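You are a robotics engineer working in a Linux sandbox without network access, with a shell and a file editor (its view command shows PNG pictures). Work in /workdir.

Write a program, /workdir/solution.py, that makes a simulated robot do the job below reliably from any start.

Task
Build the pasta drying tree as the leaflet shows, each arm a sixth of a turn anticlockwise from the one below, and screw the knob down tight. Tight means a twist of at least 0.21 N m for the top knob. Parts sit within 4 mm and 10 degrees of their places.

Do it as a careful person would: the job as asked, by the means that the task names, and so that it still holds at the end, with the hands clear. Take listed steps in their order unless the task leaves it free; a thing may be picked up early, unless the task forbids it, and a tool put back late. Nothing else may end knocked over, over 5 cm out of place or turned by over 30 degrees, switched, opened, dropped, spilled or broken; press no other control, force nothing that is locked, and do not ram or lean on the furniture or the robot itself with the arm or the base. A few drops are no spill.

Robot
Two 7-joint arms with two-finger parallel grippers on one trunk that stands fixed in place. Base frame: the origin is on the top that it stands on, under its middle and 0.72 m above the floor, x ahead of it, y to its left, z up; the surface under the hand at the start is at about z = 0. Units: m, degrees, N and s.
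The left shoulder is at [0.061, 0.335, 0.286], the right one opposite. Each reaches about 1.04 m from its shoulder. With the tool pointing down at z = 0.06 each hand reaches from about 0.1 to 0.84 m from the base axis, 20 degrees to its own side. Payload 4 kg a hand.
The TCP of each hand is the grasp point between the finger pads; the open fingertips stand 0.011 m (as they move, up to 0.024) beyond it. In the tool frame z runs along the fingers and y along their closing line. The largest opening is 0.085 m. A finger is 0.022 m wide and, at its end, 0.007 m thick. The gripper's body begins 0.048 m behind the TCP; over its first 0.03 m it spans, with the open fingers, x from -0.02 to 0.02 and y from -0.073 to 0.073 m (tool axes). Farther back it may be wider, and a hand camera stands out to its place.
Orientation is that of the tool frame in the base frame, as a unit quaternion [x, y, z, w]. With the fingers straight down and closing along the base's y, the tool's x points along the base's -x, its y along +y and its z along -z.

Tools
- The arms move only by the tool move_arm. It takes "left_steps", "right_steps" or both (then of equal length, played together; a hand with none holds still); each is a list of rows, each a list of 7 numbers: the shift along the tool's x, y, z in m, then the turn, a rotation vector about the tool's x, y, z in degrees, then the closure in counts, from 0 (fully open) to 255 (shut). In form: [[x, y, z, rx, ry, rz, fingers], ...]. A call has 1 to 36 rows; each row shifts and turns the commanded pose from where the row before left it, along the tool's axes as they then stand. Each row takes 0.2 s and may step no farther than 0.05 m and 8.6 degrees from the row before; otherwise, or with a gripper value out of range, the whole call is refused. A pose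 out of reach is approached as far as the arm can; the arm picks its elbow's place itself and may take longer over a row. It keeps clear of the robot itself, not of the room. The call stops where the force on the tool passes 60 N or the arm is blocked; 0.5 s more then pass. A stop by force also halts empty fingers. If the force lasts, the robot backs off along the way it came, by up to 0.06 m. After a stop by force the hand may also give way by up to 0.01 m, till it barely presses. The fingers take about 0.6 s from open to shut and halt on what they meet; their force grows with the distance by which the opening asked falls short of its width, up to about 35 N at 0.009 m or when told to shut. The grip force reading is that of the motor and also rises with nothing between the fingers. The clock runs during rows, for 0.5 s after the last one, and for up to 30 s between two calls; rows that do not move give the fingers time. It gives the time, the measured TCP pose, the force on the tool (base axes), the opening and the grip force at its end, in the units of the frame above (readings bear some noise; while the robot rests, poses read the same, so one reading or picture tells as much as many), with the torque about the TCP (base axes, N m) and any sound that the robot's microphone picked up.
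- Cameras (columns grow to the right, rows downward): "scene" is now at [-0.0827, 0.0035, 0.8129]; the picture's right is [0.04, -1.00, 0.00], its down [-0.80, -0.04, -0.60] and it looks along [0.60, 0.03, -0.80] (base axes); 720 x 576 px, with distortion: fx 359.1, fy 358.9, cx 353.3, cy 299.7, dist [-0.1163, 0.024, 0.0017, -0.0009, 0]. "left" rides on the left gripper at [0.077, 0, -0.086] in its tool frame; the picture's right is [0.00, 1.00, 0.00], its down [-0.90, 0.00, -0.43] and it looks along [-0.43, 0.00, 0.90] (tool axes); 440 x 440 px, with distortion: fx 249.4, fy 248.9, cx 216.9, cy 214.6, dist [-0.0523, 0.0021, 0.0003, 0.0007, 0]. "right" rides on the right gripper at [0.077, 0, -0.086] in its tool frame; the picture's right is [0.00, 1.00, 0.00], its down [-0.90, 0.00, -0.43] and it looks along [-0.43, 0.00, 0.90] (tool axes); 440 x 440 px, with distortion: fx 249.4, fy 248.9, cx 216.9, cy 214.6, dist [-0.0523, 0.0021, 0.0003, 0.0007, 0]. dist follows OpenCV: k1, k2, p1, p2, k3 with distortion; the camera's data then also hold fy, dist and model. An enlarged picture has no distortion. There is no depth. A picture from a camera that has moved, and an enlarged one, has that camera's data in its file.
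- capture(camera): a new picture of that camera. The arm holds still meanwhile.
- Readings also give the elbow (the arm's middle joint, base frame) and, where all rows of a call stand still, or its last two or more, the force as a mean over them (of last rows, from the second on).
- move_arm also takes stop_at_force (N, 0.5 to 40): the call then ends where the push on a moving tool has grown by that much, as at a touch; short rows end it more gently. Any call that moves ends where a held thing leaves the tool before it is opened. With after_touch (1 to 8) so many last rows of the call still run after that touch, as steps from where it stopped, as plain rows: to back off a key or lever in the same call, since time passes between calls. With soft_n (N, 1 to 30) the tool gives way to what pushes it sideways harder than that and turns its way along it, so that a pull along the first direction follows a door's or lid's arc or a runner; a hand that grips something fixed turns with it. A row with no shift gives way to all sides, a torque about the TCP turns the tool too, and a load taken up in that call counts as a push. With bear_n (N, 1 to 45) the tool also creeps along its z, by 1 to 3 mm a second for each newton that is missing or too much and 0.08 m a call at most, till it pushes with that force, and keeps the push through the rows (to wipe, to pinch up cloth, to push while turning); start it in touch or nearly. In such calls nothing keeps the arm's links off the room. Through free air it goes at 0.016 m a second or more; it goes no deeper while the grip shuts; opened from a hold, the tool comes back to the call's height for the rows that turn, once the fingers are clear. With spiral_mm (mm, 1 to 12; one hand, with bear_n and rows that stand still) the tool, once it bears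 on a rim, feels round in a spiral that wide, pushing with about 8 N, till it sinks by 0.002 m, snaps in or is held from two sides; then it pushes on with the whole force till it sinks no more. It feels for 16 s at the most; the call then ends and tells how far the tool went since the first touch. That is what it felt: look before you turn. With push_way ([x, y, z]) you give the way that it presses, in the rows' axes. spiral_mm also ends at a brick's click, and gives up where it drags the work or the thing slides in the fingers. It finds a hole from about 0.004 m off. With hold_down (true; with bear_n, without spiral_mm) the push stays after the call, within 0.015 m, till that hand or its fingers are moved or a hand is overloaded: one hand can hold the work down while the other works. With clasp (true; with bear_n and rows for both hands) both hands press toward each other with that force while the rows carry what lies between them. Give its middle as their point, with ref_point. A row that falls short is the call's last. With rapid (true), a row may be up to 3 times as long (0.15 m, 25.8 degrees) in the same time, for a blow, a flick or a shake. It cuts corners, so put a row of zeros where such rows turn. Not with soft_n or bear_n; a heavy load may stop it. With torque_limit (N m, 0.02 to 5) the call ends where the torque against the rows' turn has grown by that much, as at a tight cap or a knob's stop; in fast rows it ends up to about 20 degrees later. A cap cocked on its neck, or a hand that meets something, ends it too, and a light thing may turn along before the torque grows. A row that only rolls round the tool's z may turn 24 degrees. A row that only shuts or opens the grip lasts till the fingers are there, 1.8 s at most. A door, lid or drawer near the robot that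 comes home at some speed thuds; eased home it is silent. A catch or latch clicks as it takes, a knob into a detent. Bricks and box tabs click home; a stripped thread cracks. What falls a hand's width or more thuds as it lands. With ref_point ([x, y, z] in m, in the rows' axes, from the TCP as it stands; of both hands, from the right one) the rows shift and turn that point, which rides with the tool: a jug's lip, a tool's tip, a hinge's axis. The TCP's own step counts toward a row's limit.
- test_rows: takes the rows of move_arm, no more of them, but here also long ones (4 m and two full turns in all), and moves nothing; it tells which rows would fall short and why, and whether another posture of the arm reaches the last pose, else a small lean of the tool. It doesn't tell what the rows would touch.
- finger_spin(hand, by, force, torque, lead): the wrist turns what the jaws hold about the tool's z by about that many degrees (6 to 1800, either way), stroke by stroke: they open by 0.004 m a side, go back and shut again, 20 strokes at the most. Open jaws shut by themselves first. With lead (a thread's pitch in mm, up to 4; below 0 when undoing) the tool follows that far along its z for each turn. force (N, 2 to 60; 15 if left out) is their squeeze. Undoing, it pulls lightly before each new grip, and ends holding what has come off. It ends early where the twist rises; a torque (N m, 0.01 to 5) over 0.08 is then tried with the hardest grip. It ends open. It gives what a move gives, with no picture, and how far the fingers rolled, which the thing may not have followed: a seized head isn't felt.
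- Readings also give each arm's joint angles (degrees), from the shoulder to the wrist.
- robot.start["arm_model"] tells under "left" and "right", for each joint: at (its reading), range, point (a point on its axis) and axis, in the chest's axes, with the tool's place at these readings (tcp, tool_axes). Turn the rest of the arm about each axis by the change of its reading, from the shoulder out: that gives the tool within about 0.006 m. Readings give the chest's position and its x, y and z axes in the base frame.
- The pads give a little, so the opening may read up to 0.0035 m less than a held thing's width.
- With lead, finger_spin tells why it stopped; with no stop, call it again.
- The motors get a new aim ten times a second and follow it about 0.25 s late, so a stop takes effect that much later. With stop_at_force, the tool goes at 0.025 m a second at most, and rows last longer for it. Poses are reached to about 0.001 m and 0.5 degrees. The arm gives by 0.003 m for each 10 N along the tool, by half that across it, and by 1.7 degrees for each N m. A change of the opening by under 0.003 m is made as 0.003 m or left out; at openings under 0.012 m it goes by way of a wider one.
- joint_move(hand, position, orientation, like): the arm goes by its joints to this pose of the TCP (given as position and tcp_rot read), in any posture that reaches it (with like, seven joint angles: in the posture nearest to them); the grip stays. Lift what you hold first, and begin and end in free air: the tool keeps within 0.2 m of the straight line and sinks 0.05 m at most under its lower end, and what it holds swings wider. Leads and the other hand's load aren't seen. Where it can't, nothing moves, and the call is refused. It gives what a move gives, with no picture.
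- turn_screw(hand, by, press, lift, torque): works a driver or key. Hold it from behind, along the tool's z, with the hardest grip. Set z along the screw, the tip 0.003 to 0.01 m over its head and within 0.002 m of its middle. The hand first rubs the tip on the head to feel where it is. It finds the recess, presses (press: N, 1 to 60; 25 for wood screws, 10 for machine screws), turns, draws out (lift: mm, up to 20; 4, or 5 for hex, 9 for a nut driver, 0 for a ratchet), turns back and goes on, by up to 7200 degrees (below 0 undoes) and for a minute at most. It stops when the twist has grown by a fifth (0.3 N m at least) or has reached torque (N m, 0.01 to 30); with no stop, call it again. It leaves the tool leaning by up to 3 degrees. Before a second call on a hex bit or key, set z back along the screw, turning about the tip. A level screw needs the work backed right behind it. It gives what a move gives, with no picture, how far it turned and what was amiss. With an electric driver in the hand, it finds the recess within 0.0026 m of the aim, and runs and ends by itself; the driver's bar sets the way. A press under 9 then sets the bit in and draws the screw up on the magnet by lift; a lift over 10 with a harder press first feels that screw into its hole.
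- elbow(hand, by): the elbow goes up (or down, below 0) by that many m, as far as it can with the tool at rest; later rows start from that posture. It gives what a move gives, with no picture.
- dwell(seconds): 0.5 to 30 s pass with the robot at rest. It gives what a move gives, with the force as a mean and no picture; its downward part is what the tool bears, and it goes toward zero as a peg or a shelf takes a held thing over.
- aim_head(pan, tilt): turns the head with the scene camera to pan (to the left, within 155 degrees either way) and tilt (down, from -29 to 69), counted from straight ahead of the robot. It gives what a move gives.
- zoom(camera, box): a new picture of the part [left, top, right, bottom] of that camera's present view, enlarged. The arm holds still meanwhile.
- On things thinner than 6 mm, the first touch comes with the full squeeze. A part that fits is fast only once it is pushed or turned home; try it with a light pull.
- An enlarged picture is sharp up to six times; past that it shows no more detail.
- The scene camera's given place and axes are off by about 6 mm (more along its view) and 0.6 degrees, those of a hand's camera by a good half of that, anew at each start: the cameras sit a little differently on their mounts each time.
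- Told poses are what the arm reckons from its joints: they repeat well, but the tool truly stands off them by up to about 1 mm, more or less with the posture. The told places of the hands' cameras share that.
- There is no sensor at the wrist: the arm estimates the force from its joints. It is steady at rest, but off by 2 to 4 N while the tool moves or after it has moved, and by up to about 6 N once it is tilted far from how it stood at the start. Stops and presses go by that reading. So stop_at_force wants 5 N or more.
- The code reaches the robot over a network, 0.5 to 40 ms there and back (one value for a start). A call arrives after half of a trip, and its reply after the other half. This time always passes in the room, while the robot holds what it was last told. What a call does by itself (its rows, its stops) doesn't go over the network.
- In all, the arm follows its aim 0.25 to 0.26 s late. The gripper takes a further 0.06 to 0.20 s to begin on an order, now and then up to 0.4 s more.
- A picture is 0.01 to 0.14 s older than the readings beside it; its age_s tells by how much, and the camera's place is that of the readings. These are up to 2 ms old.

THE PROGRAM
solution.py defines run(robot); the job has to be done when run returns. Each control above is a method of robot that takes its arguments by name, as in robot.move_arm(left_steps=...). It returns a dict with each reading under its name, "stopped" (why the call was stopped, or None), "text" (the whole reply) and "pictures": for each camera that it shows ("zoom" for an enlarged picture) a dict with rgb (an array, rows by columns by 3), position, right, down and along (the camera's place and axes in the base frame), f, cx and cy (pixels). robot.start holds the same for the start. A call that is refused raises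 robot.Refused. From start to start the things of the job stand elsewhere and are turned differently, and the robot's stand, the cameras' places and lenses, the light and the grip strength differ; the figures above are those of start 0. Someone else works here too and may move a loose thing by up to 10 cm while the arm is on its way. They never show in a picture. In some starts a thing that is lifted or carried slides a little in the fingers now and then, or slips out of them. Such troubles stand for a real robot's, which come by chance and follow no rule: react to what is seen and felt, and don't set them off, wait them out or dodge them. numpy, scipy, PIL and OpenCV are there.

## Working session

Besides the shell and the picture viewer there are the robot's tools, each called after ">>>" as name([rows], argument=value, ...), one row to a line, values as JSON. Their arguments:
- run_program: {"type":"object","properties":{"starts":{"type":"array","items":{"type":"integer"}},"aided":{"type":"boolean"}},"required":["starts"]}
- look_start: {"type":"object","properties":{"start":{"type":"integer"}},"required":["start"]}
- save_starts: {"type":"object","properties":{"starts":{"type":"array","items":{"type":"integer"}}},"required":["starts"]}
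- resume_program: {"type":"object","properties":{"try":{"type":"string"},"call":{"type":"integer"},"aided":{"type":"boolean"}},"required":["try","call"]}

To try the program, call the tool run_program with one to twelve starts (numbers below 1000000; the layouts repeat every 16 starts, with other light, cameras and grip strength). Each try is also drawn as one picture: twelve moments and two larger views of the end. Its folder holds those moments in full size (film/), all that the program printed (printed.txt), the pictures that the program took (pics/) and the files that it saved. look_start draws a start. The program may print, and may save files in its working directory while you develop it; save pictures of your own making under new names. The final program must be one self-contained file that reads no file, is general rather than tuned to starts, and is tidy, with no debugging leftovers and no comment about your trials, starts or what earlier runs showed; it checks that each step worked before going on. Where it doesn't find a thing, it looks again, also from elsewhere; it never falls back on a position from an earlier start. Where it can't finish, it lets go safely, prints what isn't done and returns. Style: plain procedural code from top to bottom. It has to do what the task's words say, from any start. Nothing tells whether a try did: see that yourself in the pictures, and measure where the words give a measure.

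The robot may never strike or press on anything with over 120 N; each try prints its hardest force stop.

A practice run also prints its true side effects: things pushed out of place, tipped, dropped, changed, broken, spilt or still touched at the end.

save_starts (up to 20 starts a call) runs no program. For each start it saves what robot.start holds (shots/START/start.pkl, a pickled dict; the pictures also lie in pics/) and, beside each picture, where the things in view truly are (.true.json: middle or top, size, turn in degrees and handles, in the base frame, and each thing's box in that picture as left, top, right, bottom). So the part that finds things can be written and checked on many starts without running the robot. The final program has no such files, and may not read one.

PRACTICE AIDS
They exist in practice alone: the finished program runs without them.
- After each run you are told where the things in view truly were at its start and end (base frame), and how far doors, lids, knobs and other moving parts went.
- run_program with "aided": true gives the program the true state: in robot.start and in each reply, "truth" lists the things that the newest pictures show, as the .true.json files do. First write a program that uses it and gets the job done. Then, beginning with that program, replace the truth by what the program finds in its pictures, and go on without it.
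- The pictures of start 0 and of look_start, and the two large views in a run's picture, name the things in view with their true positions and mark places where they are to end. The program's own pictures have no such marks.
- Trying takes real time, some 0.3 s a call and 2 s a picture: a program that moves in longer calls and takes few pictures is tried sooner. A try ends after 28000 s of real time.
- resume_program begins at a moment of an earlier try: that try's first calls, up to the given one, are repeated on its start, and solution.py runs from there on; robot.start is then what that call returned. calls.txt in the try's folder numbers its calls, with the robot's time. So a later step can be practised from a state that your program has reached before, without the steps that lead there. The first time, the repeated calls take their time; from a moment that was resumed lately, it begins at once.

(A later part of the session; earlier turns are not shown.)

```bash
cd /workdir && cat src/b_shapes.py src/c_kin.py src/e_vision.py
```

```text
# ---------------------------------------------------------------- the shapes of the parts

def lathe(profile, sides=60, at=np.eye(4)):
    """A round or hexagonal surface from (radius, height) pairs; a profile that runs down is a hole.

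    The first and the last stretch of the profile only give the faces that adjoin the surface.
    Each sample of its edges has a point, a direction and the normals of the two faces there.
    """
    r, z = np.array(profile, float).T / 1000
    half = np.pi / sides
    a = np.arange(sides) * 2 * half
    to_corner = np.stack([np.cos(a), np.sin(a), 0 * a], 1) / (np.cos(half) if sides == 6 else 1)
    to_face = np.stack([np.cos(a + half), np.sin(a + half), 0 * a], 1)
    corner = r[:, None, None] * to_corner + z[:, None, None] * Z
    normal = unit(np.diff(z)[:, None, None] * to_face - np.diff(r)[:, None, None] * Z)
    lines = [(corner[i], np.roll(corner[i], -1, 0), normal[i - 1], normal[i]) for i in range(1, len(r) - 1)]
    lines += [(corner[i], corner[i + 1], np.roll(normal[i], 1, 0), normal[i])
              for i in range(1, len(r) - 2) if z[i] != z[i + 1]]
    samples = []
    for p, q, one, two in lines:
        length = norm(q[0] - p[0])
        count = max(1, round(length / (0.0012 if length < 0.03 else 0.0024)))
        samples += [np.stack([p + (k + 0.5) / count * (q - p), unit(q - p), one, two]) for k in range(count)]
    edges = np.concatenate(samples, 1) @ at[:3, :3].T
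    edges[0] += at[:3, 3]
    hole = z[-1] < z[0]
    order = slice(-2, 0, -1) if hole else slice(1, -1)
    return dict(edges=edges, r=r[order], z=z[order], sides=sides, back=inv(at), hole=hole)


def wires(lines, pitch):
    """A shape of straight edges that always show, from the ends of each."""
    samples = []
    for p, q in np.array(lines, float):
        points = np.linspace(p, q, int(norm(q - p) / pitch) + 2) / 1000
        samples.append(np.stack(np.broadcast_arrays(points, unit(q - p), Z, -Z)))
    return [dict(edges=np.concatenate(samples, 1), r=[0], z=[0], sides=0, back=np.eye(4), hole=False)]


def hex_hole(radius, top, bottom, through=False):
    return lathe([(radius + 1, top), (radius, top), (radius, bottom), (radius + 1 if through else 0, bottom)], 6)


def hex_peg(radius):
    return dict(lathe([(0, -26), (radius - 1.3, -26), (radius, -23), (radius, 0), (radius + 1, 0)], 6), peg=True)


def spindle_shaft(start):
    return lathe([(6, start - 1), (6, start), (6, 158.3), (2.8, 166), (0, 166)], 6)


THREAD = lathe([(0, 166), (2.85, 166), (2.85, 174), (2.1, 175), (0, 175)], 18)
KNOB_CAP = [(11 + 5 * np.cos(a), 33 + 5 * np.sin(a)) for a in np.radians(np.arange(0, 91, 18))]
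SHAPES = {
    "mat": wires([[(x, -115, 7), (x, 115, 7)] for x in (-140, 140)] + [[(-125, y, 7), (125, y, 7)] for y in (-130, 130)], 3),
    "leaflet": wires([[(96.5, -210, 2), (96.5, 210, 2)]] + [[(96.5, y, 2), (-55, y, 265)] for y in (-210, 210)], 4),
    "foot": [lathe([(20, -27.5), (19, -27.5), (19, -0.8), (18.2, 0), (0, 0)]), hex_hole(8.25, 0, -27)],
    "column": [lathe([(0, 0), (15, 0), (15, 114.2), (14.2, 115), (0, 115)]), hex_peg(8), hex_hole(6.25, 115, 88)],
    "spindle": [lathe([(0, 0), (13, 0), (13, 4), (0, 4)]), hex_peg(6), spindle_shaft(4), THREAD],
    "tip": [spindle_shaft(145), THREAD],
    "arm": [lathe([(0, -7), (13.2, -7), (14, -6.2), (14, 6.2), (13.2, 7), (0, 7)]), hex_hole(6.35, 7, -7, True),
            lathe([(5, 12), (5, 13), (5, 147.5), (6.8, 149), (6.8, 157.5), (6.4, 158.9), (5.5, 159.7), (4.3, 160),
                   (0, 160)], 30, turn(Y, 90))],
    "ring": [lathe([(0, -7), (12.5, -7), (12.5, 7), (0, 7)]), lathe([(9, 7), (8.5, 7), (8.5, -7), (9, -7)], 48)],
    "knob": [lathe([(0, 0), (12.5, 0), (12.5, 24), (16, 24)] + KNOB_CAP + [(0, 38)]),
             lathe([(0, 20), (7.7, 20), (7.7, 0), (9, 0)], 48)],
}
WIDTH = {"column": 0.030, "spindle": 0.012, "arm": 0.028, "ring": 0.025, "knob": 0.032}
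SOCKET_TOP = 0.053    # the height of the foot's socket, where the column's shoulder rests
STEPS = ([("column", 0.0), ("spindle", 0.115)]
         + [("ring" if k % 2 else "arm", 0.126 + 0.014 * k) for k in range(11)]
         + [("knob", 0.273)])    # the leaflet's order, with each part's height over the socket


def inside(shape, points):
    solid = np.zeros(points.shape[:-1], bool)
    for s in shape:
        x, y, z = np.moveaxis(carry(s["back"], points), -1, 0)
        r = np.maximum(abs(y), abs(y) / 2 + 0.866 * abs(x)) if s["sides"] == 6 else np.hypot(x, y)
        skin = -1e-4 if s["hole"] else 1e-4
        within = (r < np.interp(z, s["z"], s["r"]) - skin) & (z > s["z"][0] + skin) & (z < s["z"][-1] - skin)
        solid = solid & ~within if s["hole"] else solid | within
    return solid


def balls(points, radius):
    points = np.reshape(points, (-1, 3))
    return np.column_stack([points, np.broadcast_to(radius, len(points))])


def chain(start, end, radius, pitch):
    count = int(norm(np.subtract(end, start)) / pitch) + 2
    return balls(np.linspace(start, end, count), radius)


def hoop(radius, height, thickness, count):
    a = np.arange(count) * 2 * np.pi / count
    return balls(np.stack([radius * np.cos(a), radius * np.sin(a), height + 0 * a], 1), thickness)


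BULK = {    # each part as balls (x, y, z, radius), for keeping clear of it
    "foot": np.vstack([hoop(0.068, -0.041, 0.0135, 32), hoop(0.008, -0.01, 0.013, 6)]),
    "column": np.vstack([chain(0.008 * Z, 0.107 * Z, 0.016, 0.012), chain(-0.02 * Z, 0 * Z, 0.009, 0.01)]),
    "spindle": np.vstack([chain(-0.021 * Z, 0.169 * Z, 0.0072, 0.007), hoop(0.009, 0.002, 0.0045, 8)]),
    "arm": np.vstack([hoop(0.007, 0, 0.008, 6), chain(0.018 * X, 0.154 * X, 0.0065, 0.009)]),
    "ring": hoop(0.006, 0, 0.0078, 8),
    "knob": np.vstack([chain(0.009 * Z, 0.02 * Z, 0.0135, 0.01), hoop(0.008, 0.031, 0.0088, 8)]),
}


def bulk(kind, T):
    return balls(carry(T, BULK[kind][:, :3]), BULK[kind][:, 3])


# ---------------------------------------------------------------- the robot's body

CAMERA = pose(np.array([[0, 1, 0], [-0.9026, 0, -0.4305], [-0.4305, 0, 0.9026]]).T, (0.077, 0, -0.086))
SHUT = 0.0
OPEN = 0.085


def note(reply):
    if "left_position" in reply:
        now["readings"] = reply
    return reply


def tool(hand):
    readings = now["readings"]
    return pose(Rotation.from_quat(readings[hand + "_tcp_rot"]).as_matrix(), readings[hand + "_position"])


def joints(hand):
    return np.array(now["readings"][hand + "_joint angles"])


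def opening(hand):
    return now["readings"][hand + "_finger_gap"]


def learn_arms(start):
    """Works out each arm's axes and tool with all of its joints at zero."""
    for hand in HANDS:
        model = start["arm_model"][hand]
        T = pose(np.array(start["chest axes"]).T, start["chest position"])
        points, axes = [], []
        for angle, point, axis in zip(model["at"], np.array(model["point"]), unit(np.array(model["axis"]))):
            points.append(T[:3, :3] @ point + T[:3, 3])
            axes.append(T[:3, :3] @ axis)
            T = T @ pose(place=point) @ turn(axis, -angle) @ pose(place=-point)
        arms[hand] = dict(points=np.array(points), axes=np.array(axes), limits=np.array(model["range"]),
                          tool=T @ pose(np.array(model["tool_axes"]).T, model["tcp"]),
                          mount=np.eye(4), aim=None, asked=OPEN, load=None)


def forward(hand, q):
    """The tool's pose and the places of shoulder, elbow and wrist for joint angles q."""
    arm, T, places = arms[hand], np.eye(4), []
    for i, (point, axis) in enumerate(zip(arm["points"], arm["axes"])):
        if i % 2:
            places.append(T[..., :3, :3] @ point + T[..., :3, 3])
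        T = T @ (pose(place=point) @ turn(axis, q[..., i]) @ pose(place=-point))
    return T @ arm["tool"], np.stack(places, -2)


def euler_zyz(R, sign):
    return np.degrees([np.arctan2(sign * R[..., 1, 2], sign * R[..., 0, 2]),
                       sign * np.arccos(np.clip(R[..., 2, 2], -1, 1)),
                       np.arctan2(sign * R[..., 2, 1], -sign * R[..., 2, 0])])


def inverse(hand, T, swivel, flip):
    """Joint angles for a tool pose, with the elbow swivelled from straight up and the wrist bent one way."""
    arm = arms[hand]
    heights = arm["points"][:, 2]
    upper, fore = heights[3] - heights[1], heights[5] - heights[3]
    shoulder = np.array([*arm["points"][0, :2], heights[1]])
    reach = T[..., :3, 3] - (arm["tool"][2, 3] - heights[5]) * T[..., :3, 2] - shoulder
    length, way = norm(reach, axis=-1, keepdims=True), unit(reach)
    side = unit(np.cross(Z, way))
    angle = np.radians(swivel)[..., None]
    out = np.cross(way, side) * np.cos(angle) + side * np.sin(angle)
    cosine = np.clip((upper ** 2 + length ** 2 - fore ** 2) / (2 * upper * length), -1, 1)
    along, hinge = cosine * way + np.sqrt(1 - cosine ** 2) * out, np.cross(out, way)
    R = np.stack([np.cross(hinge, along), hinge, along], -1)
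    bend = np.degrees(np.arccos(np.clip((length[..., 0] ** 2 - upper ** 2 - fore ** 2) / (2 * upper * fore), -1, 1)))
    first = euler_zyz(R, np.where((along * way)[..., :2].sum(-1) < 0, -1, 1))
    wrist = np.swapaxes(R @ turn(Y, bend)[..., :3, :3], -1, -2) @ T[..., :3, :3] @ arm["tool"][:3, :3].T
    q = np.stack(np.broadcast_arrays(*first, bend, *euler_zyz(wrist, flip)), -1)
    return q * np.round(arm["axes"][:, 1] + arm["axes"][:, 2])


def spare(hand, q):
    """How far the joint nearest to an end of its range is from it."""
    low, high = arms[hand]["limits"].T
    return np.minimum(q - low, high - q).min(-1)


def fingertip(gap):
    """How far the fingertips stand beyond the TCP at an opening."""
    return np.sqrt(0.05715 ** 2 - (gap / 2 - 0.0049) ** 2) - 0.032


def hand_boxes(gap):
    """The hand in its tool frame as rounded boxes: middles, half sizes and radii."""
    w, tip = 500 * gap, 1000 * fingertip(gap)
    finger = [(-11, 11, w, w + 7, tip - 38, tip, 0),
              (-8, 8, w + 7, w + 14, tip - 38, tip - 7, 0),
              (-14, 14, w, w + 30, tip - 60, tip - 40, 1),
              (-19, 19, w, 66, -60, tip - 58, 1)]
    body = [(-19, 19, -74, 74, -100, -50, 2),
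            (0, 0, 0, 0, -260, -132, 42),
            (-55, -30, -18, 18, -124, -84, 3),
            (81, 81, -6, 6, -100, -100, 21),
            (30, 70, -10, 10, -125, -105, 3),
            (30, 80, -46, 46, -184, -152, 5)]
    boxes = np.array(finger + [(a, b, -d, -c, e, f, r) for a, b, c, d, e, f, r in finger] + body) / 1000
    low, high = boxes[:, 0:6:2], boxes[:, 1:6:2]
    return (low + high) / 2, (high - low) / 2, boxes[:, 6]


def pad_edges(gap):
    """The edges of both finger pads that the hand's camera sees."""
    w, tip = 500 * gap + 0.1, 1000 * fingertip(gap)
    root = tip - 37.4
    lines = np.array([[(x, w + y, root + 1), (x, w + y, tip - 6)] for x, y in ((11, 1.57), (11, 6.64), (-11, 0))]
                     + [[(x, w + 2, z), (x, w + 6, z)] for x, z in ((11, root), (9.9, tip - 1.66))]
                     + [[(-x, w, z), (x, w, z)] for x, z in ((10, root), (5, tip + 0.1))])
    return wires(np.vstack([lines, lines * [1, -1, 1]]), 0.6)


def hand_balls(gap, pitch):
    """Balls over the hand's boxes, no farther apart than pitch."""
    found = []
    for middle, half, radius in zip(*hand_boxes(gap)):
        steps = [np.linspace(-h, h, int(np.ceil(2 * h / pitch)) + 1) for h in half]
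        found.append(balls(middle + np.stack(grid(*steps), 1), radius))
    return np.vstack(found)


LINK_RADII = np.array([0.065] * 8 + [0.055] * 5 + [0.06])


def link_points(places):
    shoulder, elbow, wrist = np.moveaxis(places[..., None, :, :], -2, 0)
    upper, fore = np.linspace(0, 1, 8)[:, None], np.linspace(0, 1, 7)[1:, None]
    return np.concatenate([shoulder + upper * (elbow - shoulder), elbow + fore * (wrist - elbow)], -2)


def arm_balls(hand, q, gap):
    T, places = forward(hand, q)
    body = hand_balls(gap, 0.025)
    return np.vstack([balls(link_points(places), LINK_RADII), balls(carry(T, body[:, :3]), body[:, 3] + 0.004)])


# ---------------------------------------------------------------- pictures

def sample(image, pixels, outside=0):
    return cv2.remap(image, pixels.astype(np.float32), None, cv2.INTER_LINEAR, borderValue=(outside,) * 3)


def with_gradients(view):
    smooth = cv2.GaussianBlur(view["rgb"].astype(np.float32), (0, 0), 1.1)
    gradient = [cv2.Sobel(smooth, cv2.CV_32F, *d, scale=1 / 8) for d in ((1, 0), (0, 1))]
    return dict(view, smooth=smooth, gradient=gradient, edges={})


def make_view(picture, hand=None):
    """A picture with its gradients, its camera's corrected pose and the hands that may hide things."""
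    axes = np.array([picture["right"], picture["down"], picture["along"]]).T
    told = pose(Rotation.from_matrix(axes).as_matrix(), picture["position"])
    return with_gradients(dict(rgb=picture["rgb"], hand=hand, told=told, pose=told @ arms[hand]["mount"] if hand else told,
                               f=picture["f"], centre=np.array([picture["cx"], picture["cy"]]),
                               hands=[(tool(h), opening(h)) for h in HANDS]))


def halved(view):
    """A view at half its size, in which faint and soft edges stand out better."""
    rgb = cv2.resize(view["rgb"], None, fx=0.5, fy=0.5, interpolation=cv2.INTER_AREA)
    return with_gradients(dict(view, rgb=rgb, f=view["f"] / 2, centre=view["centre"] / 2 - 0.25))


def project(view, points):
    c = carry(inv(view["pose"]), points)
    return c[..., :2] / np.maximum(c[..., 2:], 1e-3) * view["f"] + view["centre"]


def zoom(camera, box):
    picture = note(now["robot"].zoom(camera=camera, box=[int(v) for v in box]))["pictures"]["zoom"]
    return make_view(picture, camera if camera in HANDS else None)


def close_up(hand, point, radius):
    """An enlarged picture from a hand's camera of all within radius of a point."""
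    lens = now["robot"].start["pictures"][hand]
    size = lens["rgb"].shape[0]
    c = carry(inv(tool(hand) @ CAMERA @ arms[hand]["mount"]), point[None])[0]
    slope = c[:2] / max(c[2], 0.02)
    middle = slope * (1 + lens["dist"][0] * min(slope @ slope, 2)) * lens["f"] + [lens["cx"], lens["cy"]]
    half = np.clip(lens["f"] * radius / max(c[2], 0.02), size / 12, size / 2 - 1)
    middle = np.clip(middle, half, size - half)
    return zoom(hand, [*(middle - half), *(middle + half)])


def unhidden(view, points):
    """Which points are inside the picture and not behind a hand."""
    pixels = project(view, points)
    seen = ((pixels > 3) & (pixels < np.array(view["rgb"].shape[1::-1]) - 4)).all(1)
    for T, gap in view["hands"]:
        middle, half, radius = (v[:10] for v in hand_boxes(gap))
        eye = carry(inv(T), view["pose"][None, :3, 3])[0]
        ray = (carry(inv(T), points) - eye)[:, None] + 1e-9
        size = half + radius[:, None] + 0.0007
        one, two = (middle - size - eye) / ray, (middle + size - eye) / ray
        enter, leave = np.minimum(one, two).max(2), np.maximum(one, two).min(2)
        seen &= ~((enter < leave) & (enter < 1) & (enter > 0.1)).any(1)
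    return seen


def behind_mat(view, points):
    """Which points lie so low beside a mat that it hides them."""
    low, sight = points[:, 2] < 0.006, view["pose"][:3, 3] - points
    if not low.any():
        return low
    return low & (support(points + sight * (0.007 - points[:, 2:]) / sight[:, 2:], 0) == MAT_TOP)


# ---------------------------------------------------------------- fitting shapes to edges

def outline(view, shape, T, most=500):
    """Points and directions, in the part's frame, of the edges that a view shows of a shape at T."""
    eye = (inv(T) @ view["pose"])[:3, 3]
    points, ways, one, two = np.concatenate([s["edges"] for s in shape], 1)
    sight = eye - points
    front, also = np.einsum("ij,ij->i", sight, one) > 0, np.einsum("ij,ij->i", sight, two) > 0
    keep = np.flatnonzero((front != also) | (front & (np.einsum("ij,ij->i", one, two) < 0.92)))
    places = carry(T, points[keep])
    keep = keep[unhidden(view, places) & ~behind_mat(view, places)]
    keep = keep[np.linspace(0, len(keep) - 1, min(len(keep), most)).astype(int)]
    rays = points[keep, None] + unit(sight[keep])[:, None] * np.linspace(0.018, 0.22, 20)[:, None] ** 2
    keep = keep[~inside(shape, rays).any(1)]
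    return points[keep], ways[keep]


def edge_normals(view, T, points, ways):
    pixels = project(view, carry(T, points))
    return pixels, unit(project(view, carry(T, points + 1e-4 * ways)) - pixels)[:, ::-1] * [1, -1]


def nearest_edges(view, pixels, normals, reach):
    """How far across each model edge the likeliest edge of the picture lies, and how clear it is."""
    steps = np.arange(-np.ceil(2 * reach) - 2, np.ceil(2 * reach) + 3)
    gx, gy = (sample(g, pixels[:, None] + steps[:, None] * normals[:, None]) for g in view["gradient"])
    nx, ny = normals.T[:, :, None, None]
    across = norm(gx * nx + gy * ny, axis=2)
    clean = np.maximum(across - norm(gx * ny - gy * nx, axis=2), 0)[:, 1:-1]
    before, here, after = across[:, :-2], across[:, 1:-1], across[:, 2:]
    strength = np.where((here > before) & (here >= after), clean ** 2 / (clean ** 2 + 2.0 ** 2), 0)
    offset = steps[1:-1] + 0.5 * (before - after) / np.minimum(before - 2 * here + after, -1e-6)
    best = (strength * np.exp(-0.5 * (steps[1:-1] / reach) ** 2)).argmax(1)
    rows = np.arange(len(pixels))
    return offset[rows, best] * (strength[rows, best] > 0), strength[rows, best]


def fit(views, shape, T, give, prior=None, reach=4.0, resting=()):
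    """Refines a pose until the shape's edges lie on the pictures' edges; gives it with a score up to 1.

    give: how far the pose may stray from prior, across and along its axis (m), in tilt and spin (degrees).
    resting: points of the part that keep their height.
    """
    prior = T if prior is None else prior
    across, along, tilt, spin = give
    stiffness = np.diag(1 / np.array([across, across, along, *np.radians([tilt, tilt, spin])]) ** 2)
    for point in resting:
        lift = np.concatenate([prior[2, :3], np.cross(point, prior[2, :3])]) / 0.0002
        stiffness += np.outer(lift, lift)
    score = 0.0
    for width in [*np.geomspace(reach, 1.2, 6), 1.2, 1.2]:
        off = inv(prior) @ T
        H = stiffness.copy()
        g = -stiffness @ np.concatenate([off[:3, 3], Rotation.from_matrix(off[:3, :3]).as_rotvec()])
        hits = []
        for view in views:
            points, ways = outline(view, shape, T)
            if len(points) < 12:
                continue
            pixels, normals = edge_normals(view, T, points, ways)
            offset, strength = nearest_edges(view, pixels, normals, width)
            M = inv(view["pose"]) @ T
            c = carry(M, points)
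            slope = np.column_stack([normals, -(normals * c[:, :2]).sum(1) / c[:, 2]]) * view["f"] / c[:, 2:]
            slope = slope @ M[:3, :3]
            J = np.hstack([slope, np.cross(points, slope)])
            weight = strength / (1 + (2 * offset / width) ** 2) / width ** 2
            H += J.T @ (J * weight[:, None])
            g += J.T @ (weight * offset)
            hits.append(strength * np.exp(-0.5 * offset ** 2))
        if not hits:
            return T, 0.0
        T = T @ nudge(np.linalg.solve(H, g))
        score = np.concatenate(hits).mean()
    return T, score


def edge_maps(view, scale):
    """How clear an edge of each of eight directions is at each pixel of the picture made smaller."""
    if scale not in view["edges"]:
        small = cv2.resize(view["rgb"].astype(np.float32), None, fx=1 / scale, fy=1 / scale, interpolation=cv2.INTER_AREA)
        small = cv2.GaussianBlur(small, (0, 0), 0.8)
        gx, gy = (cv2.Sobel(small, cv2.CV_32F, *d, scale=1 / 8) for d in ((1, 0), (0, 1)))
        across = np.array([norm(gx * np.cos(a) + gy * np.sin(a), axis=2) for a in np.arange(8) * np.pi / 8])
        clean = np.maximum(across - 1.5 * np.roll(across, 4, 0), 0)
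        view["edges"][scale] = np.array([cv2.GaussianBlur(c / (c + 4), (0, 0), 0.7) for c in clean], np.float32)
    return view["edges"][scale]


def slide(view, shape, guesses, radius, grain):
    """Slides each guessed pose across a view by up to radius; gives them best first, and their grain in pixels."""
    depth = carry(inv(view["pose"]), guesses[:1, :3, 3])[0, 2]
    scale = int(np.clip(round(grain * view["f"] / max(depth, 0.02)), 1, 4))
    maps = edge_maps(view, scale)
    span = int(min(radius * view["f"] / max(depth, 0.02) / scale, 120)) + 1
    maps = np.pad(maps, ((0, 0), (span, span), (span, span)))
    ranked = []
    for T in guesses:
        points, ways = outline(view, shape, T, 220)
        if len(points) < 12:
            continue
        pixels, normals = edge_normals(view, T, points, ways)
        bins = np.round(np.arctan2(normals[:, 1], normals[:, 0]) * 8 / np.pi).astype(int) % 8
        votes = np.zeros((2 * span + 1, 2 * span + 1), np.float32)
        for b, (u, v) in zip(bins, ((pixels + 0.5) / scale).astype(int)):
            votes += maps[b, v:v + 2 * span + 1, u:u + 2 * span + 1]
        v, u = np.unravel_index(votes.argmax(), votes.shape)
        distance = carry(inv(view["pose"]) @ T, points)[:, 2].mean()
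        way = view["pose"][:3, :2] @ [u - span, v - span] * scale * distance / view["f"]
        ranked.append((votes.max() / (len(points) + 10), pose(place=way) @ T))
    return [T for _, T in sorted(ranked, key=lambda r: -r[0])], scale


def best_of(fits):
    return max(fits, key=lambda f: f[1])


def search(view, shape, guesses, radius, give):
    """The best fit of a shape within radius of any of the guessed poses, with its score."""
    poses, scale = slide(view, shape, guesses, radius, 0.0005)
    return best_of([fit([view], shape, T, give, reach=1.5 + scale) for T in poses[:4]] or [(guesses[0], 0.0)])
```

```bash
cd /workdir && cat src/f_find.py
```

```text
# ---------------------------------------------------------------- finding things by their colour

def whole_view(camera):
    height, width = now["robot"].start["pictures"][camera]["rgb"].shape[:2]
    return zoom(camera, [0, 0, width, height])


def spot_depth(level, radius):
    """How much darker each pixel is than what lies within radius on both sides of it, along every line."""
    filled = []
    for way in np.round(radius * turn(Z, np.arange(0, 180, 15))[:, :2, 0]).astype(int):
        line = cv2.line(np.zeros((2 * radius + 1,) * 2, np.uint8), (radius - way).tolist(), (radius + way).tolist(), 1)
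        filled.append(cv2.morphologyEx(level, cv2.MORPH_CLOSE, line))
    return np.min(filled, 0) - level


def colour_map(view, colour):
    """Up to 1, how blue or grey each pixel is, or how much paler or darker than what is round it."""
    red, green, blue = np.log(view["smooth"] + 4).transpose(2, 0, 1).copy()
    warmth = red - blue
    warmth -= np.median(np.append(warmth[warmth > 0.3], 0.6)) - 0.6    # the room's wood shows the light's cast
    scale = view["f"] / view["pose"][2, 3]
    if colour == "blue":
        return np.clip((-0.22 - warmth) / 0.1, -1, 1)
    if colour == "grey":
        return np.clip((0.26 - abs(warmth)) / 0.08, -1, 1)
    if colour == "dark":
        return np.clip(spot_depth(green, int(0.03 * scale)) / 0.4, 0, 1) * np.clip((warmth - 0.05) / 0.2, 0, 1)
    around = np.log(cv2.medianBlur(view["rgb"][..., 1].copy(), 2 * int(0.04 * scale) + 1) + 4.0)
    return np.clip((green - around) / 0.25, 0, 1) * np.clip((warmth + 0.35) / 0.15, 0, 1)


def colour_at(views, colour, points, screens):
    """The mean colour value at a grid of points, of the views in which no hand or ball hides them."""
    total, count = 0, 0
    for view in views:
        clear = np.ones(view["rgb"].shape[:2], np.float32)
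        depths = carry(inv(view["pose"]), screens[:, :3])[:, 2]
        for pixel, depth, radius in zip(project(view, screens[:, :3]), depths, screens[:, 3]):
            if depth > 0.16:
                cv2.circle(clear, pixel.astype(int).tolist(), int(1.15 * radius * view["f"] / depth) + 1, 0, -1)
        pixels = project(view, points)
        seen = sample(clear, pixels)
        seen[seen > 0] *= unhidden(view, points[seen > 0]) * (3 if view["hand"] else 1)
        total, count = total + seen * sample(colour_map(view, colour).astype(np.float32), pixels), count + seen
    return total / np.maximum(count, 1)


def stencil(half_length, half_width, corner, margin, height, count=50):
    """Points and their weights on a line inside a rounded rectangle and on one outside it."""
    x, y = grid(*[np.arange(-h - 2 * margin, h + 2 * margin, margin / 4) for h in (half_length, half_width)])
    beyond = np.column_stack([abs(x) - half_length + corner, abs(y) - half_width + corner])
    distance = norm(np.maximum(beyond, 0), axis=1) + np.minimum(beyond.max(1), 0) - corner
    lines = []
    for sign in (1, -1):
        line = np.flatnonzero(abs(distance + sign * margin) < margin / 7)
        line = np.random.default_rng(0).permutation(line)[:count]
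        lines.append(np.column_stack([x[line], y[line], height + 0 * line, 0 * line + sign / len(line)]))
    return np.vstack(lines)


def scan(views, colour, marks, yaws, middle, half, pitch, screens):
    """Tries a stencil at all yaws and all places within half of middle; gives the best ones with their votes."""
    span, size = int(norm(marks[:, :2], axis=1).max() / pitch) + 1, 2 * int(half / pitch) + 1
    steps = (np.arange(size + 2 * span) - span - size // 2) * pitch
    x, y = np.meshgrid(middle[0] + steps, middle[1] + steps, indexing="ij")
    maps = {z: colour_at(views, colour, np.stack([x, y, z + 0 * x], -1), screens) for z in set(marks[:, 2])}
    votes = np.zeros((len(yaws), size, size), np.float32)
    for k, yaw in enumerate(yaws):
        cells = np.round(carry(turn(Z, yaw), marks[:, :3])[:, :2] / pitch).astype(int) + span
        for (i, j), (z, weight) in zip(cells, marks[:, 2:].tolist()):
            votes[k] += weight * maps[z][i:i + size, j:j + size]
    best = votes.max(0)
    peaks = np.argwhere((best == cv2.dilate(best, np.ones((9, 9), np.uint8))) & (best > 0.3))
    peaks = sorted(peaks.tolist(), key=lambda p: -best[p[0], p[1]])
    return [(best[i, j], upright((x[i + span, 0], y[0, j + span], 0), yaws[votes[:, i, j].argmax()])) for i, j in peaks]


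def leaflet_marks():
    """The leaflet's stencil: its base plate, and the board that slopes back from the plate's front."""
    plate = stencil(0.0965, 0.21, 0, 0.016, 0)
    y, z = grid([-0.228, -0.195, -0.1, 0, 0.1, 0.195, 0.228], [0.08, 0.16, 0.245])
    weights = np.where(abs(y) > 0.21, -1 / 12, 1 / 30)
    return np.vstack([plate, np.column_stack([0.0965 - 0.575 * z, y, z, weights])]) * [1, 1, 1, 2 / 3]


# ---------------------------------------------------------------- the layout

def calibrate(hand):
    """Measures how the camera sits on the hand, from the finger pads in its picture."""
    set_fingers(hand, OPEN)
    pads, T = pad_edges(opening(hand)), tool(hand)
    views = [close_up(hand, point, radius) for point, radius in
             zip(carry(T, np.array([[0, 0, -0.01], [0, 0.045, -0.008], [0, -0.045, -0.008]])), (0.08, 0.033, 0.033))]
    for view in views:
        view["hands"] = []
    camera, give = views[0]["pose"], (0.01, 0.01, 0.4, 0.4)
    seen = search(views[0], pads, pose(place=np.outer([0, -4, 4, -8, 8], camera[:3, 2]) / 1000) @ T, 0.014, give)[0]
    seen, score = fit(views[1:], pads, seen, give, prior=T)
    if score < 0.55:
        raise Setback(f"the {hand} camera does not make out its fingers")
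    arms[hand]["mount"] = inv(views[0]["told"]) @ T @ inv(seen) @ camera


def robot_balls(above=0.0):
    """The head's pole and the arms' posts, these up to so far above the shoulders."""
    posts = [chain([*arm["points"][0, :2], 0], [*arm["points"][0, :2], arm["points"][1, 2] + above], 0.06, 0.04)
             for arm in arms.values()]
    return np.vstack(posts + [chain((0, 0, 0), now["robot"].start["pictures"]["scene"]["position"], 0.05, 0.04)])


def note_leaflet(T, margin):
    """Notes where the leaflet stands; its board, the head's pole and the arms' posts are to be kept clear of."""
    y, z = grid(np.linspace(-0.2, 0.2, 15), np.linspace(0, 0.25, 11))
    board = carry(T, np.column_stack([0.071 + margin - 0.575 * z, y, z]))
    world.update(leaflet=T, fixed=np.vstack([robot_balls(0.3), balls(board, 0.028)]))


def find_layout():
    """Finds the two mats and the leaflet."""
    views = [whole_view(camera) for camera in ("scene", *HANDS)]
    screens = np.vstack([robot_balls()] + [body_of(hand) for hand in HANDS])
    region, yaws = ((0.3, 0), 0.8, 0.008, screens), np.arange(-45, 45, 3)
    mats = []
    for vote, T in scan(views, "blue", stencil(*MAT_HALF, 0.01, 0.016, MAT_TOP), yaws, *region):
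        if vote > 0.8 and all(apart(T, other)[0] > 0.25 for other in mats):
            mats.append(T)
    leaflets = scan(views[:1], "grey", leaflet_marks(), yaws, *region)
    if len(mats) < 2 or not leaflets or leaflets[0][0] < 0.9:
        raise Setback("the mats and the leaflet are not all in view")
    world["mats"] = sorted(mats[:2], key=lambda T: -T[1, 3])
    world["middle"] = (mats[0] + mats[1])[:3, 3] / 2
    world["doubts"] = [T[:3, 3] for T in world["mats"]] + [world["middle"]]
    note_leaflet(leaflets[0][1], 0.014)


# ---------------------------------------------------------------- the loose parts

def all_round(step):
    return turn(Z, np.arange(0, 360, step))


def lengthwise(middle, height, rolls):
    """A long part's poses as it lies along x either way round, from its middle's pose with x along it."""
    slides, yaws, rolls = grid([0, -0.035, 0.035], [0, 180], rolls)
    return shift(slides, 0, height) @ turn(Z, yaws) @ turn(X, rolls) @ inv(middle)


FLIP = turn(X, 180)
LONG = ("column", "spindle", "arm")
MIDDLES = {"foot": np.eye(4), "column": shift(z=0.0575) @ turn(Y, -90), "spindle": shift(z=0.0745) @ turn(Y, -90),
           "arm": shift(x=0.073), "ring": np.eye(4), "knob": shift(z=0.019)}
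RESTS = {    # the ways in which a part may lie at a place, each as a set of guesses
    "foot": [shift(z=SOCKET_TOP) @ turn(Z, np.arange(0, 60, 6))],
    "column": [lengthwise(MIDDLES["column"], 0.015, [0, 20, 40])],
    "spindle": [lengthwise(MIDDLES["spindle"], 0.013, [0, 20, 40])],
    "arm": [lengthwise(MIDDLES["arm"], 0.007, [0]), lengthwise(MIDDLES["arm"], 0.011, [-60, -30, 30, 60, 90])],
    "ring": [shift(z=[0.007]), np.concatenate([shift(z=0.008) @ all_round(24) @ turn(X, tilt) for tilt in (24, 36)]),
             shift(z=0.0125) @ all_round(20)[:9] @ turn(X, 90)],
    "knob": [shift(z=[0.0]), shift(z=[0.038]) @ FLIP, shift(z=0.015) @ all_round(15) @ turn(X, 82) @ inv(MIDDLES["knob"]),
             shift(z=0.02) @ all_round(45) @ turn(X, 20) @ inv(MIDDLES["knob"])],
}
LOOKS = [    # colour, stencil, yaws, least vote, the parts that look like that, and the radius of a close-up
    ("grey", stencil(0.08, 0.08, 0.08, 0.016, 0.02), [0], 1.0, ["foot"], 0.05),
    ("pale", stencil(0.0575, 0.015, 0, 0.008, 0.022), np.arange(0, 180, 3), 0.55, ["column"], 0.1),
    ("pale", stencil(0.087, 0.0055, 0.0055, 0.005, 0.016), np.arange(0, 180, 2), 0.35, ["arm", "spindle"], 0.125),
    ("dark", stencil(0.014, 0.014, 0.014, 0.008, 0.016), [0], 0.3, ["ring", "knob"], 0.045),
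]
SURE = {"foot": 0.55, "column": 0.58, "spindle": 0.49, "arm": 0.62, "ring": 0.52, "knob": 0.55}    # the least likeness
FREE = (0.006, 0.006, 15, 25)


def middle_of(part):
    return (part["pose"] @ MIDDLES[part["kind"]])[:3, 3]


def misses(part):
    """How often a hand has come up empty at the place of a loose part."""
    body = bulk(part["kind"], part["pose"])[:, :3]
    return sum(norm(body - T[:3, 3], axis=1).min() < 0.035 for T in world["misses"])


def missing(kind):
    """How many parts of a kind are not built in, not held and not known to lie somewhere."""
    known = (world["built"] + [part for part in world["loose"] if misses(part) < 2]
             + [arm["load"] for arm in arms.values() if arm["load"]])
    return sum(k == kind for k, _ in [("foot", 0)] + STEPS) - sum(part["kind"] == kind for part in known)


def doubt(place):
    """Forgets the loose parts round a place, so that the next survey looks there."""
    world["loose"] = [p for p in world["loose"] if norm(middle_of(p)[:2] - place[:2]) > 0.13]
    world["doubts"].append(place)


def on_table(points):
    off = points - world["middle"]
    return (abs(off[..., 0] + 0.2) < 0.4) & (abs(off[..., 1]) < 0.62)


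def surface(kind):
    return np.concatenate([s["edges"][0] for s in SHAPES[kind]])


def grounded(view, kind, T):
    """The lowest pose near T in which a part rests on what is under it and looks much the same in a view."""
    middle = T @ MIDDLES[kind]
    sight, turns = middle[:3, 3] - view["pose"][:3, 3], [pose(middle[:3, :3])]
    if abs(T[2, 2]) > 0.96:
        turns.append(turn(Z, heading(T)) @ (FLIP if T[2, 2] < 0 else np.eye(4)))
    if kind in LONG:
        turns = np.concatenate([turn(unit(np.cross(Z, middle[:3, 0])), np.arange(-6, 6.1, 0.5)) @ R for R in turns])
    middles = pose(place=middle[:3, 3]) @ np.array(turns)
    for _ in range(2):
        points = carry(middles @ inv(MIDDLES[kind]), surface(kind)[::2])
        gaps = (points[..., 2] - support(points, 0.003)).min(1) - FOOT_TOP * (kind == "foot")
        middles = pose(place=np.outer(gaps / abs(sight[2]), sight)) @ middles
    return middles[middles[:, 2, 3].argmin()] @ inv(MIDDLES[kind])


def fit_lying(view, kind, T, reach):
    resting = carry(MIDDLES[kind], np.outer([-0.07, 0.07] if kind in LONG else [0], X))
    return fit([view], SHAPES[kind], grounded(view, kind, T), FREE, reach=reach, resting=resting)[0]


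def likeness(view, kind, T):
    """Up to 1, how well the edges of a part at T show, in the mean and in their rarest direction."""
    points, ways = outline(view, SHAPES[kind], T)
    if len(points) < 12:
        return 0.0
    pixels, normals = edge_normals(view, T, points, ways)
    offset, strength = nearest_edges(view, pixels, normals, 1.2)
    hits = strength * np.exp(-0.5 * offset ** 2)
    weights = (normals @ np.linalg.eigh(normals.T @ normals)[1][:, 0]) ** 4
    return np.sqrt(hits.mean() * min(hits.mean(), weights @ hits / weights.sum()))


def coloured_like(view, kind, T):
    """Whether the picture shows the part's steel, pale wood or dark wood inside its outline."""
    points, _, one, two = np.concatenate([s["edges"] for s in SHAPES[kind]], 1)
    inner = project(view, carry(T, points - 0.0015 * unit(one + two)))
    colour = np.median(sample(view["smooth"], inner[None])[0], 0)
    red, green, blue = np.log(colour + 4) - world["wood"]
    if kind in ("foot", "spindle"):
        return red - blue < -0.35
    if kind in LONG:
        return colour[0] > 240 or (red - blue > -0.55 and green > -0.1)
    return red - blue > -0.55 and green < 0.55


def far_fetched(view, kind, T):
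    """Whether a ring or knob would lean with no edge to lean on, or a ring show as a mere rectangle."""
    if kind == "ring" and abs(T[:3, 2] @ unit((T - view["pose"])[:3, 3])) < 0.25:
        return True
    on_edge = np.ptp(support(carry(T, surface(kind)))) > 0
    return kind in ("ring", "knob") and 0.3 < abs(T[2, 2]) < (0.75 if on_edge else 0.98)


def resting_at(place, kinds):
    """The ways in which parts of these kinds may lie at a place, as pairs of a kind and guesses."""
    base = shift(z=support(place[None, :3, 3])[0]) @ place
    return [(kind, base @ guesses) for kind in kinds for guesses in RESTS[kind]]


def merit(view, kind, T, score):
    """Ranks fits of different outlines: a good score counts for more, the more edges it rests on."""
    return (score - 0.25) * np.sqrt(len(outline(view, SHAPES[kind], T)[0]))


def identify(view, candidates, radius):
    """Which of the candidates, slid by up to radius, a view shows: score, kind and pose."""
    small, best = halved(view), (0, 0.0, None, None)
    for kind, guesses in candidates:
        poses, scale = slide(small, SHAPES[kind], guesses, radius, 0.0008)
        for T in poses[:5]:
            T = fit_lying(small, kind, fit_lying(small, kind, T, 1.5 + scale), 2.0)
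            score = likeness(small, kind, T) - 0.25 * (not coloured_like(view, kind, T)) - 0.15 * far_fetched(view, kind, T)
            best = max(best, (merit(view, kind, T, score), score, kind, T), key=lambda b: b[0])
    _, score, kind, T = best
    return score, kind, grounded(view, kind, fit_lying(view, kind, T, 2.0)) if kind else None


def is_known(points, reach):
    """Whether most of these points are within reach of what is known to stand on the table."""
    known = obstacles(without=next(iter(world["built"]), None))
    return (cdist(points, known[:, :3]) < known[:, 3] + reach).any(1).mean() > 0.5


def note_part(hand, mark, kinds, radius):
    """Takes a close look at a mark and notes the part that lies there, or a hint of it; tells whether it is sure."""
    view = close_up(hand, mark[:3, 3] + 0.02 * Z, radius)
    score, kind, T = identify(view, resting_at(mark, kinds), 0.024)
    if not kind or score < SURE[kind] - 0.2:
        return False
    part, shown = dict(kind=kind, pose=T, score=score), unhidden(view, carry(T, surface(kind))).mean()
    if score < SURE[kind] or shown < 0.8:
        world["hints"].append(dict(part, merit=(min(score - SURE[kind], 0) + 0.2) * shown ** 2))
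        return False
    if kind == "foot":
        world["built"].append(dict(kind=kind, pose=upright([*T[:2, 3], SOCKET_TOP], heading(T))))
    elif not is_known(bulk(kind, T)[:, :3], 0):
        world["loose"].append(part)
    return True


def open_hints():
    """The hints of parts that are still missing, first those that several pictures agree on."""
    def backing(hint):
        same = [h for h in hints if h["kind"] == hint["kind"] and norm(middle_of(h) - middle_of(hint)) < 0.006]
        return sum(sorted(h["merit"] for h in same)[-3:]) + hint["merit"]

    hints = [h for h in world["hints"] if missing(h["kind"]) > 0 and not is_known(bulk(h["kind"], h["pose"])[:, :3], 0)]
    return sorted(hints, key=backing, reverse=True)


def measure_layout(view, spot):
    """Measures the mat under a hand's camera, and the leaflet if enough of it shows."""
    spins, give = turn(Z, [0, -2, 2, -4, 4]), (0.02, 0.0003, 0.02, 3)
    for i, mat in enumerate(world["mats"]):
        if norm(mat[:2, 3] - spot) < 0.2 and len(outline(view, SHAPES["mat"], mat)[0]) > 200:
            T, score = search(view, SHAPES["mat"], mat @ spins, 0.025, give)
            if score > 0.5:
                world["mats"][i] = upright(T[:3, 3] * [1, 1, 0], heading(T))
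    if len(outline(view, SHAPES["leaflet"], world["leaflet"])[0]) > 90:
        T, score = search(view, SHAPES["leaflet"], world["leaflet"] @ spins, 0.035, give)
        if score > 0.85:
            note_leaflet(upright(T[:3, 3] * [1, 1, 0], heading(T)), 0.001)


def look_over(hand):
    """Notes the parts in view of a hand's camera that are not known yet; gives the view."""
    view, spot = whole_view(hand), tool(hand)[:2, 3]
    colours = np.log(view["smooth"].reshape(-1, 3) + 4)
    world["wood"] = np.median(colours[colours[:, 0] - colours[:, 2] > 0.3], 0)
    measure_layout(view, spot)
    screens = np.vstack([world["fixed"]] + [body_of(h) for h in HANDS]
                        + [bulk(p["kind"], p["pose"]) for p in world["built"][1:]])
    for colour, marks, yaws, least, kinds, radius in LOOKS:
        blanks = 0
        wanted = any(missing(kind) > 0 for kind in kinds)
        for vote, mark in scan([view], colour, marks, yaws, spot, 0.4, 0.0025, screens) if wanted else ():
            points = carry(mark, marks[marks[:, 3] > 0, :3])
            if vote < least or blanks > 4 or all(missing(kind) <= 0 for kind in kinds):
                break
            if on_table(mark[:3, 3]) and unhidden(view, points).all() and ("foot" in kinds or not is_known(points, 0.006)):
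                blanks += not note_part(hand, mark, kinds, radius)
    return view


def hover(spot, height=0.33, tilts=(0, -20, 20), azimuths=range(0, 360, 30)):
    """Brings an empty hand's camera to look down on a spot; tells which hand."""
    azimuth, tilt, rise = grid(azimuths, tilts, [0, 0.12])
    paths = paths_of(pose(place=spot) @ pointing(azimuth, tilt) @ shift(-0.03, 0, -height - rise))
    hand, _ = send_a_hand(paths, OPEN, obstacles(), 0.04, abs(tilt - tilts[0]) / 15 + 15 * rise)
    make_way(OTHER[hand], chain(spot, spot + 0.25 * Z, 0.15, 0.1))
    return hand


def survey():
    """Looks down on the places in doubt, on what may be a part, then on the rest of the table, till all is found."""
    places, visited = world["doubts"] or [T[:3, 3] for T in world["mats"]], [np.full(3, np.inf)]
    world.update(doubts=[], hints=[])
    x, y = grid(np.arange(-0.52, 0.17, 0.04), np.arange(-0.58, 0.59, 0.04))
    unseen = world["middle"] + np.column_stack([x, y, 0 * x])
    unseen = unseen[cdist(unseen, world["fixed"][:, :3] * [1, 1, 0]).min(1) > 0.07]
    unseen = unseen[np.argsort(cdist(unseen, places).min(1) + np.maximum(-0.25 - unseen[:, 0] + world["middle"][0], 0))]
    while any(missing(kind) > 0 for kind in RESTS) and len(visited) < 30:
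        spots = [spot * [1, 1, 0] for spot in places + [middle_of(hint) for hint in open_hints()[:3]] + list(unseen)]
        spot = next((spot for spot in spots if norm(visited - spot, axis=1).min() > 0.06), None)
        if spot is None:
            break
        visited.append(spot)
        try:
            view = look_over(hover(spot, tilts=np.roll([0, -20, 20], world["setbacks"] // 2)))
        except Setback:
            for hand in HANDS:
                get_clear(hand)
            continue
        seen = np.all([unhidden(view, unseen + 0.05 * way) for way in (X, Y, -X, -Y)], 0)
        unseen = unseen[~seen | (norm(unseen - spot, axis=1) > 0.25)]
    while world["built"] and open_hints():
        world["loose"].append(open_hints()[0])
```

```bash
cd /workdir && ls resume.txt 2>&1; cp solution.py tmp/solution_030.py; rm -rf tmp/src_030; cp -r src tmp/src_030; grep -n "open(\|pickle\|trace(" solution.py; python3 -c "import ast;ast.parse(open('solution.py').read())"; df -h /workdir | tail -1
```

```text
ls: cannot access 'resume.txt': No such file or directory
/dev/vda        252G  5.2G   76G   7% /
```

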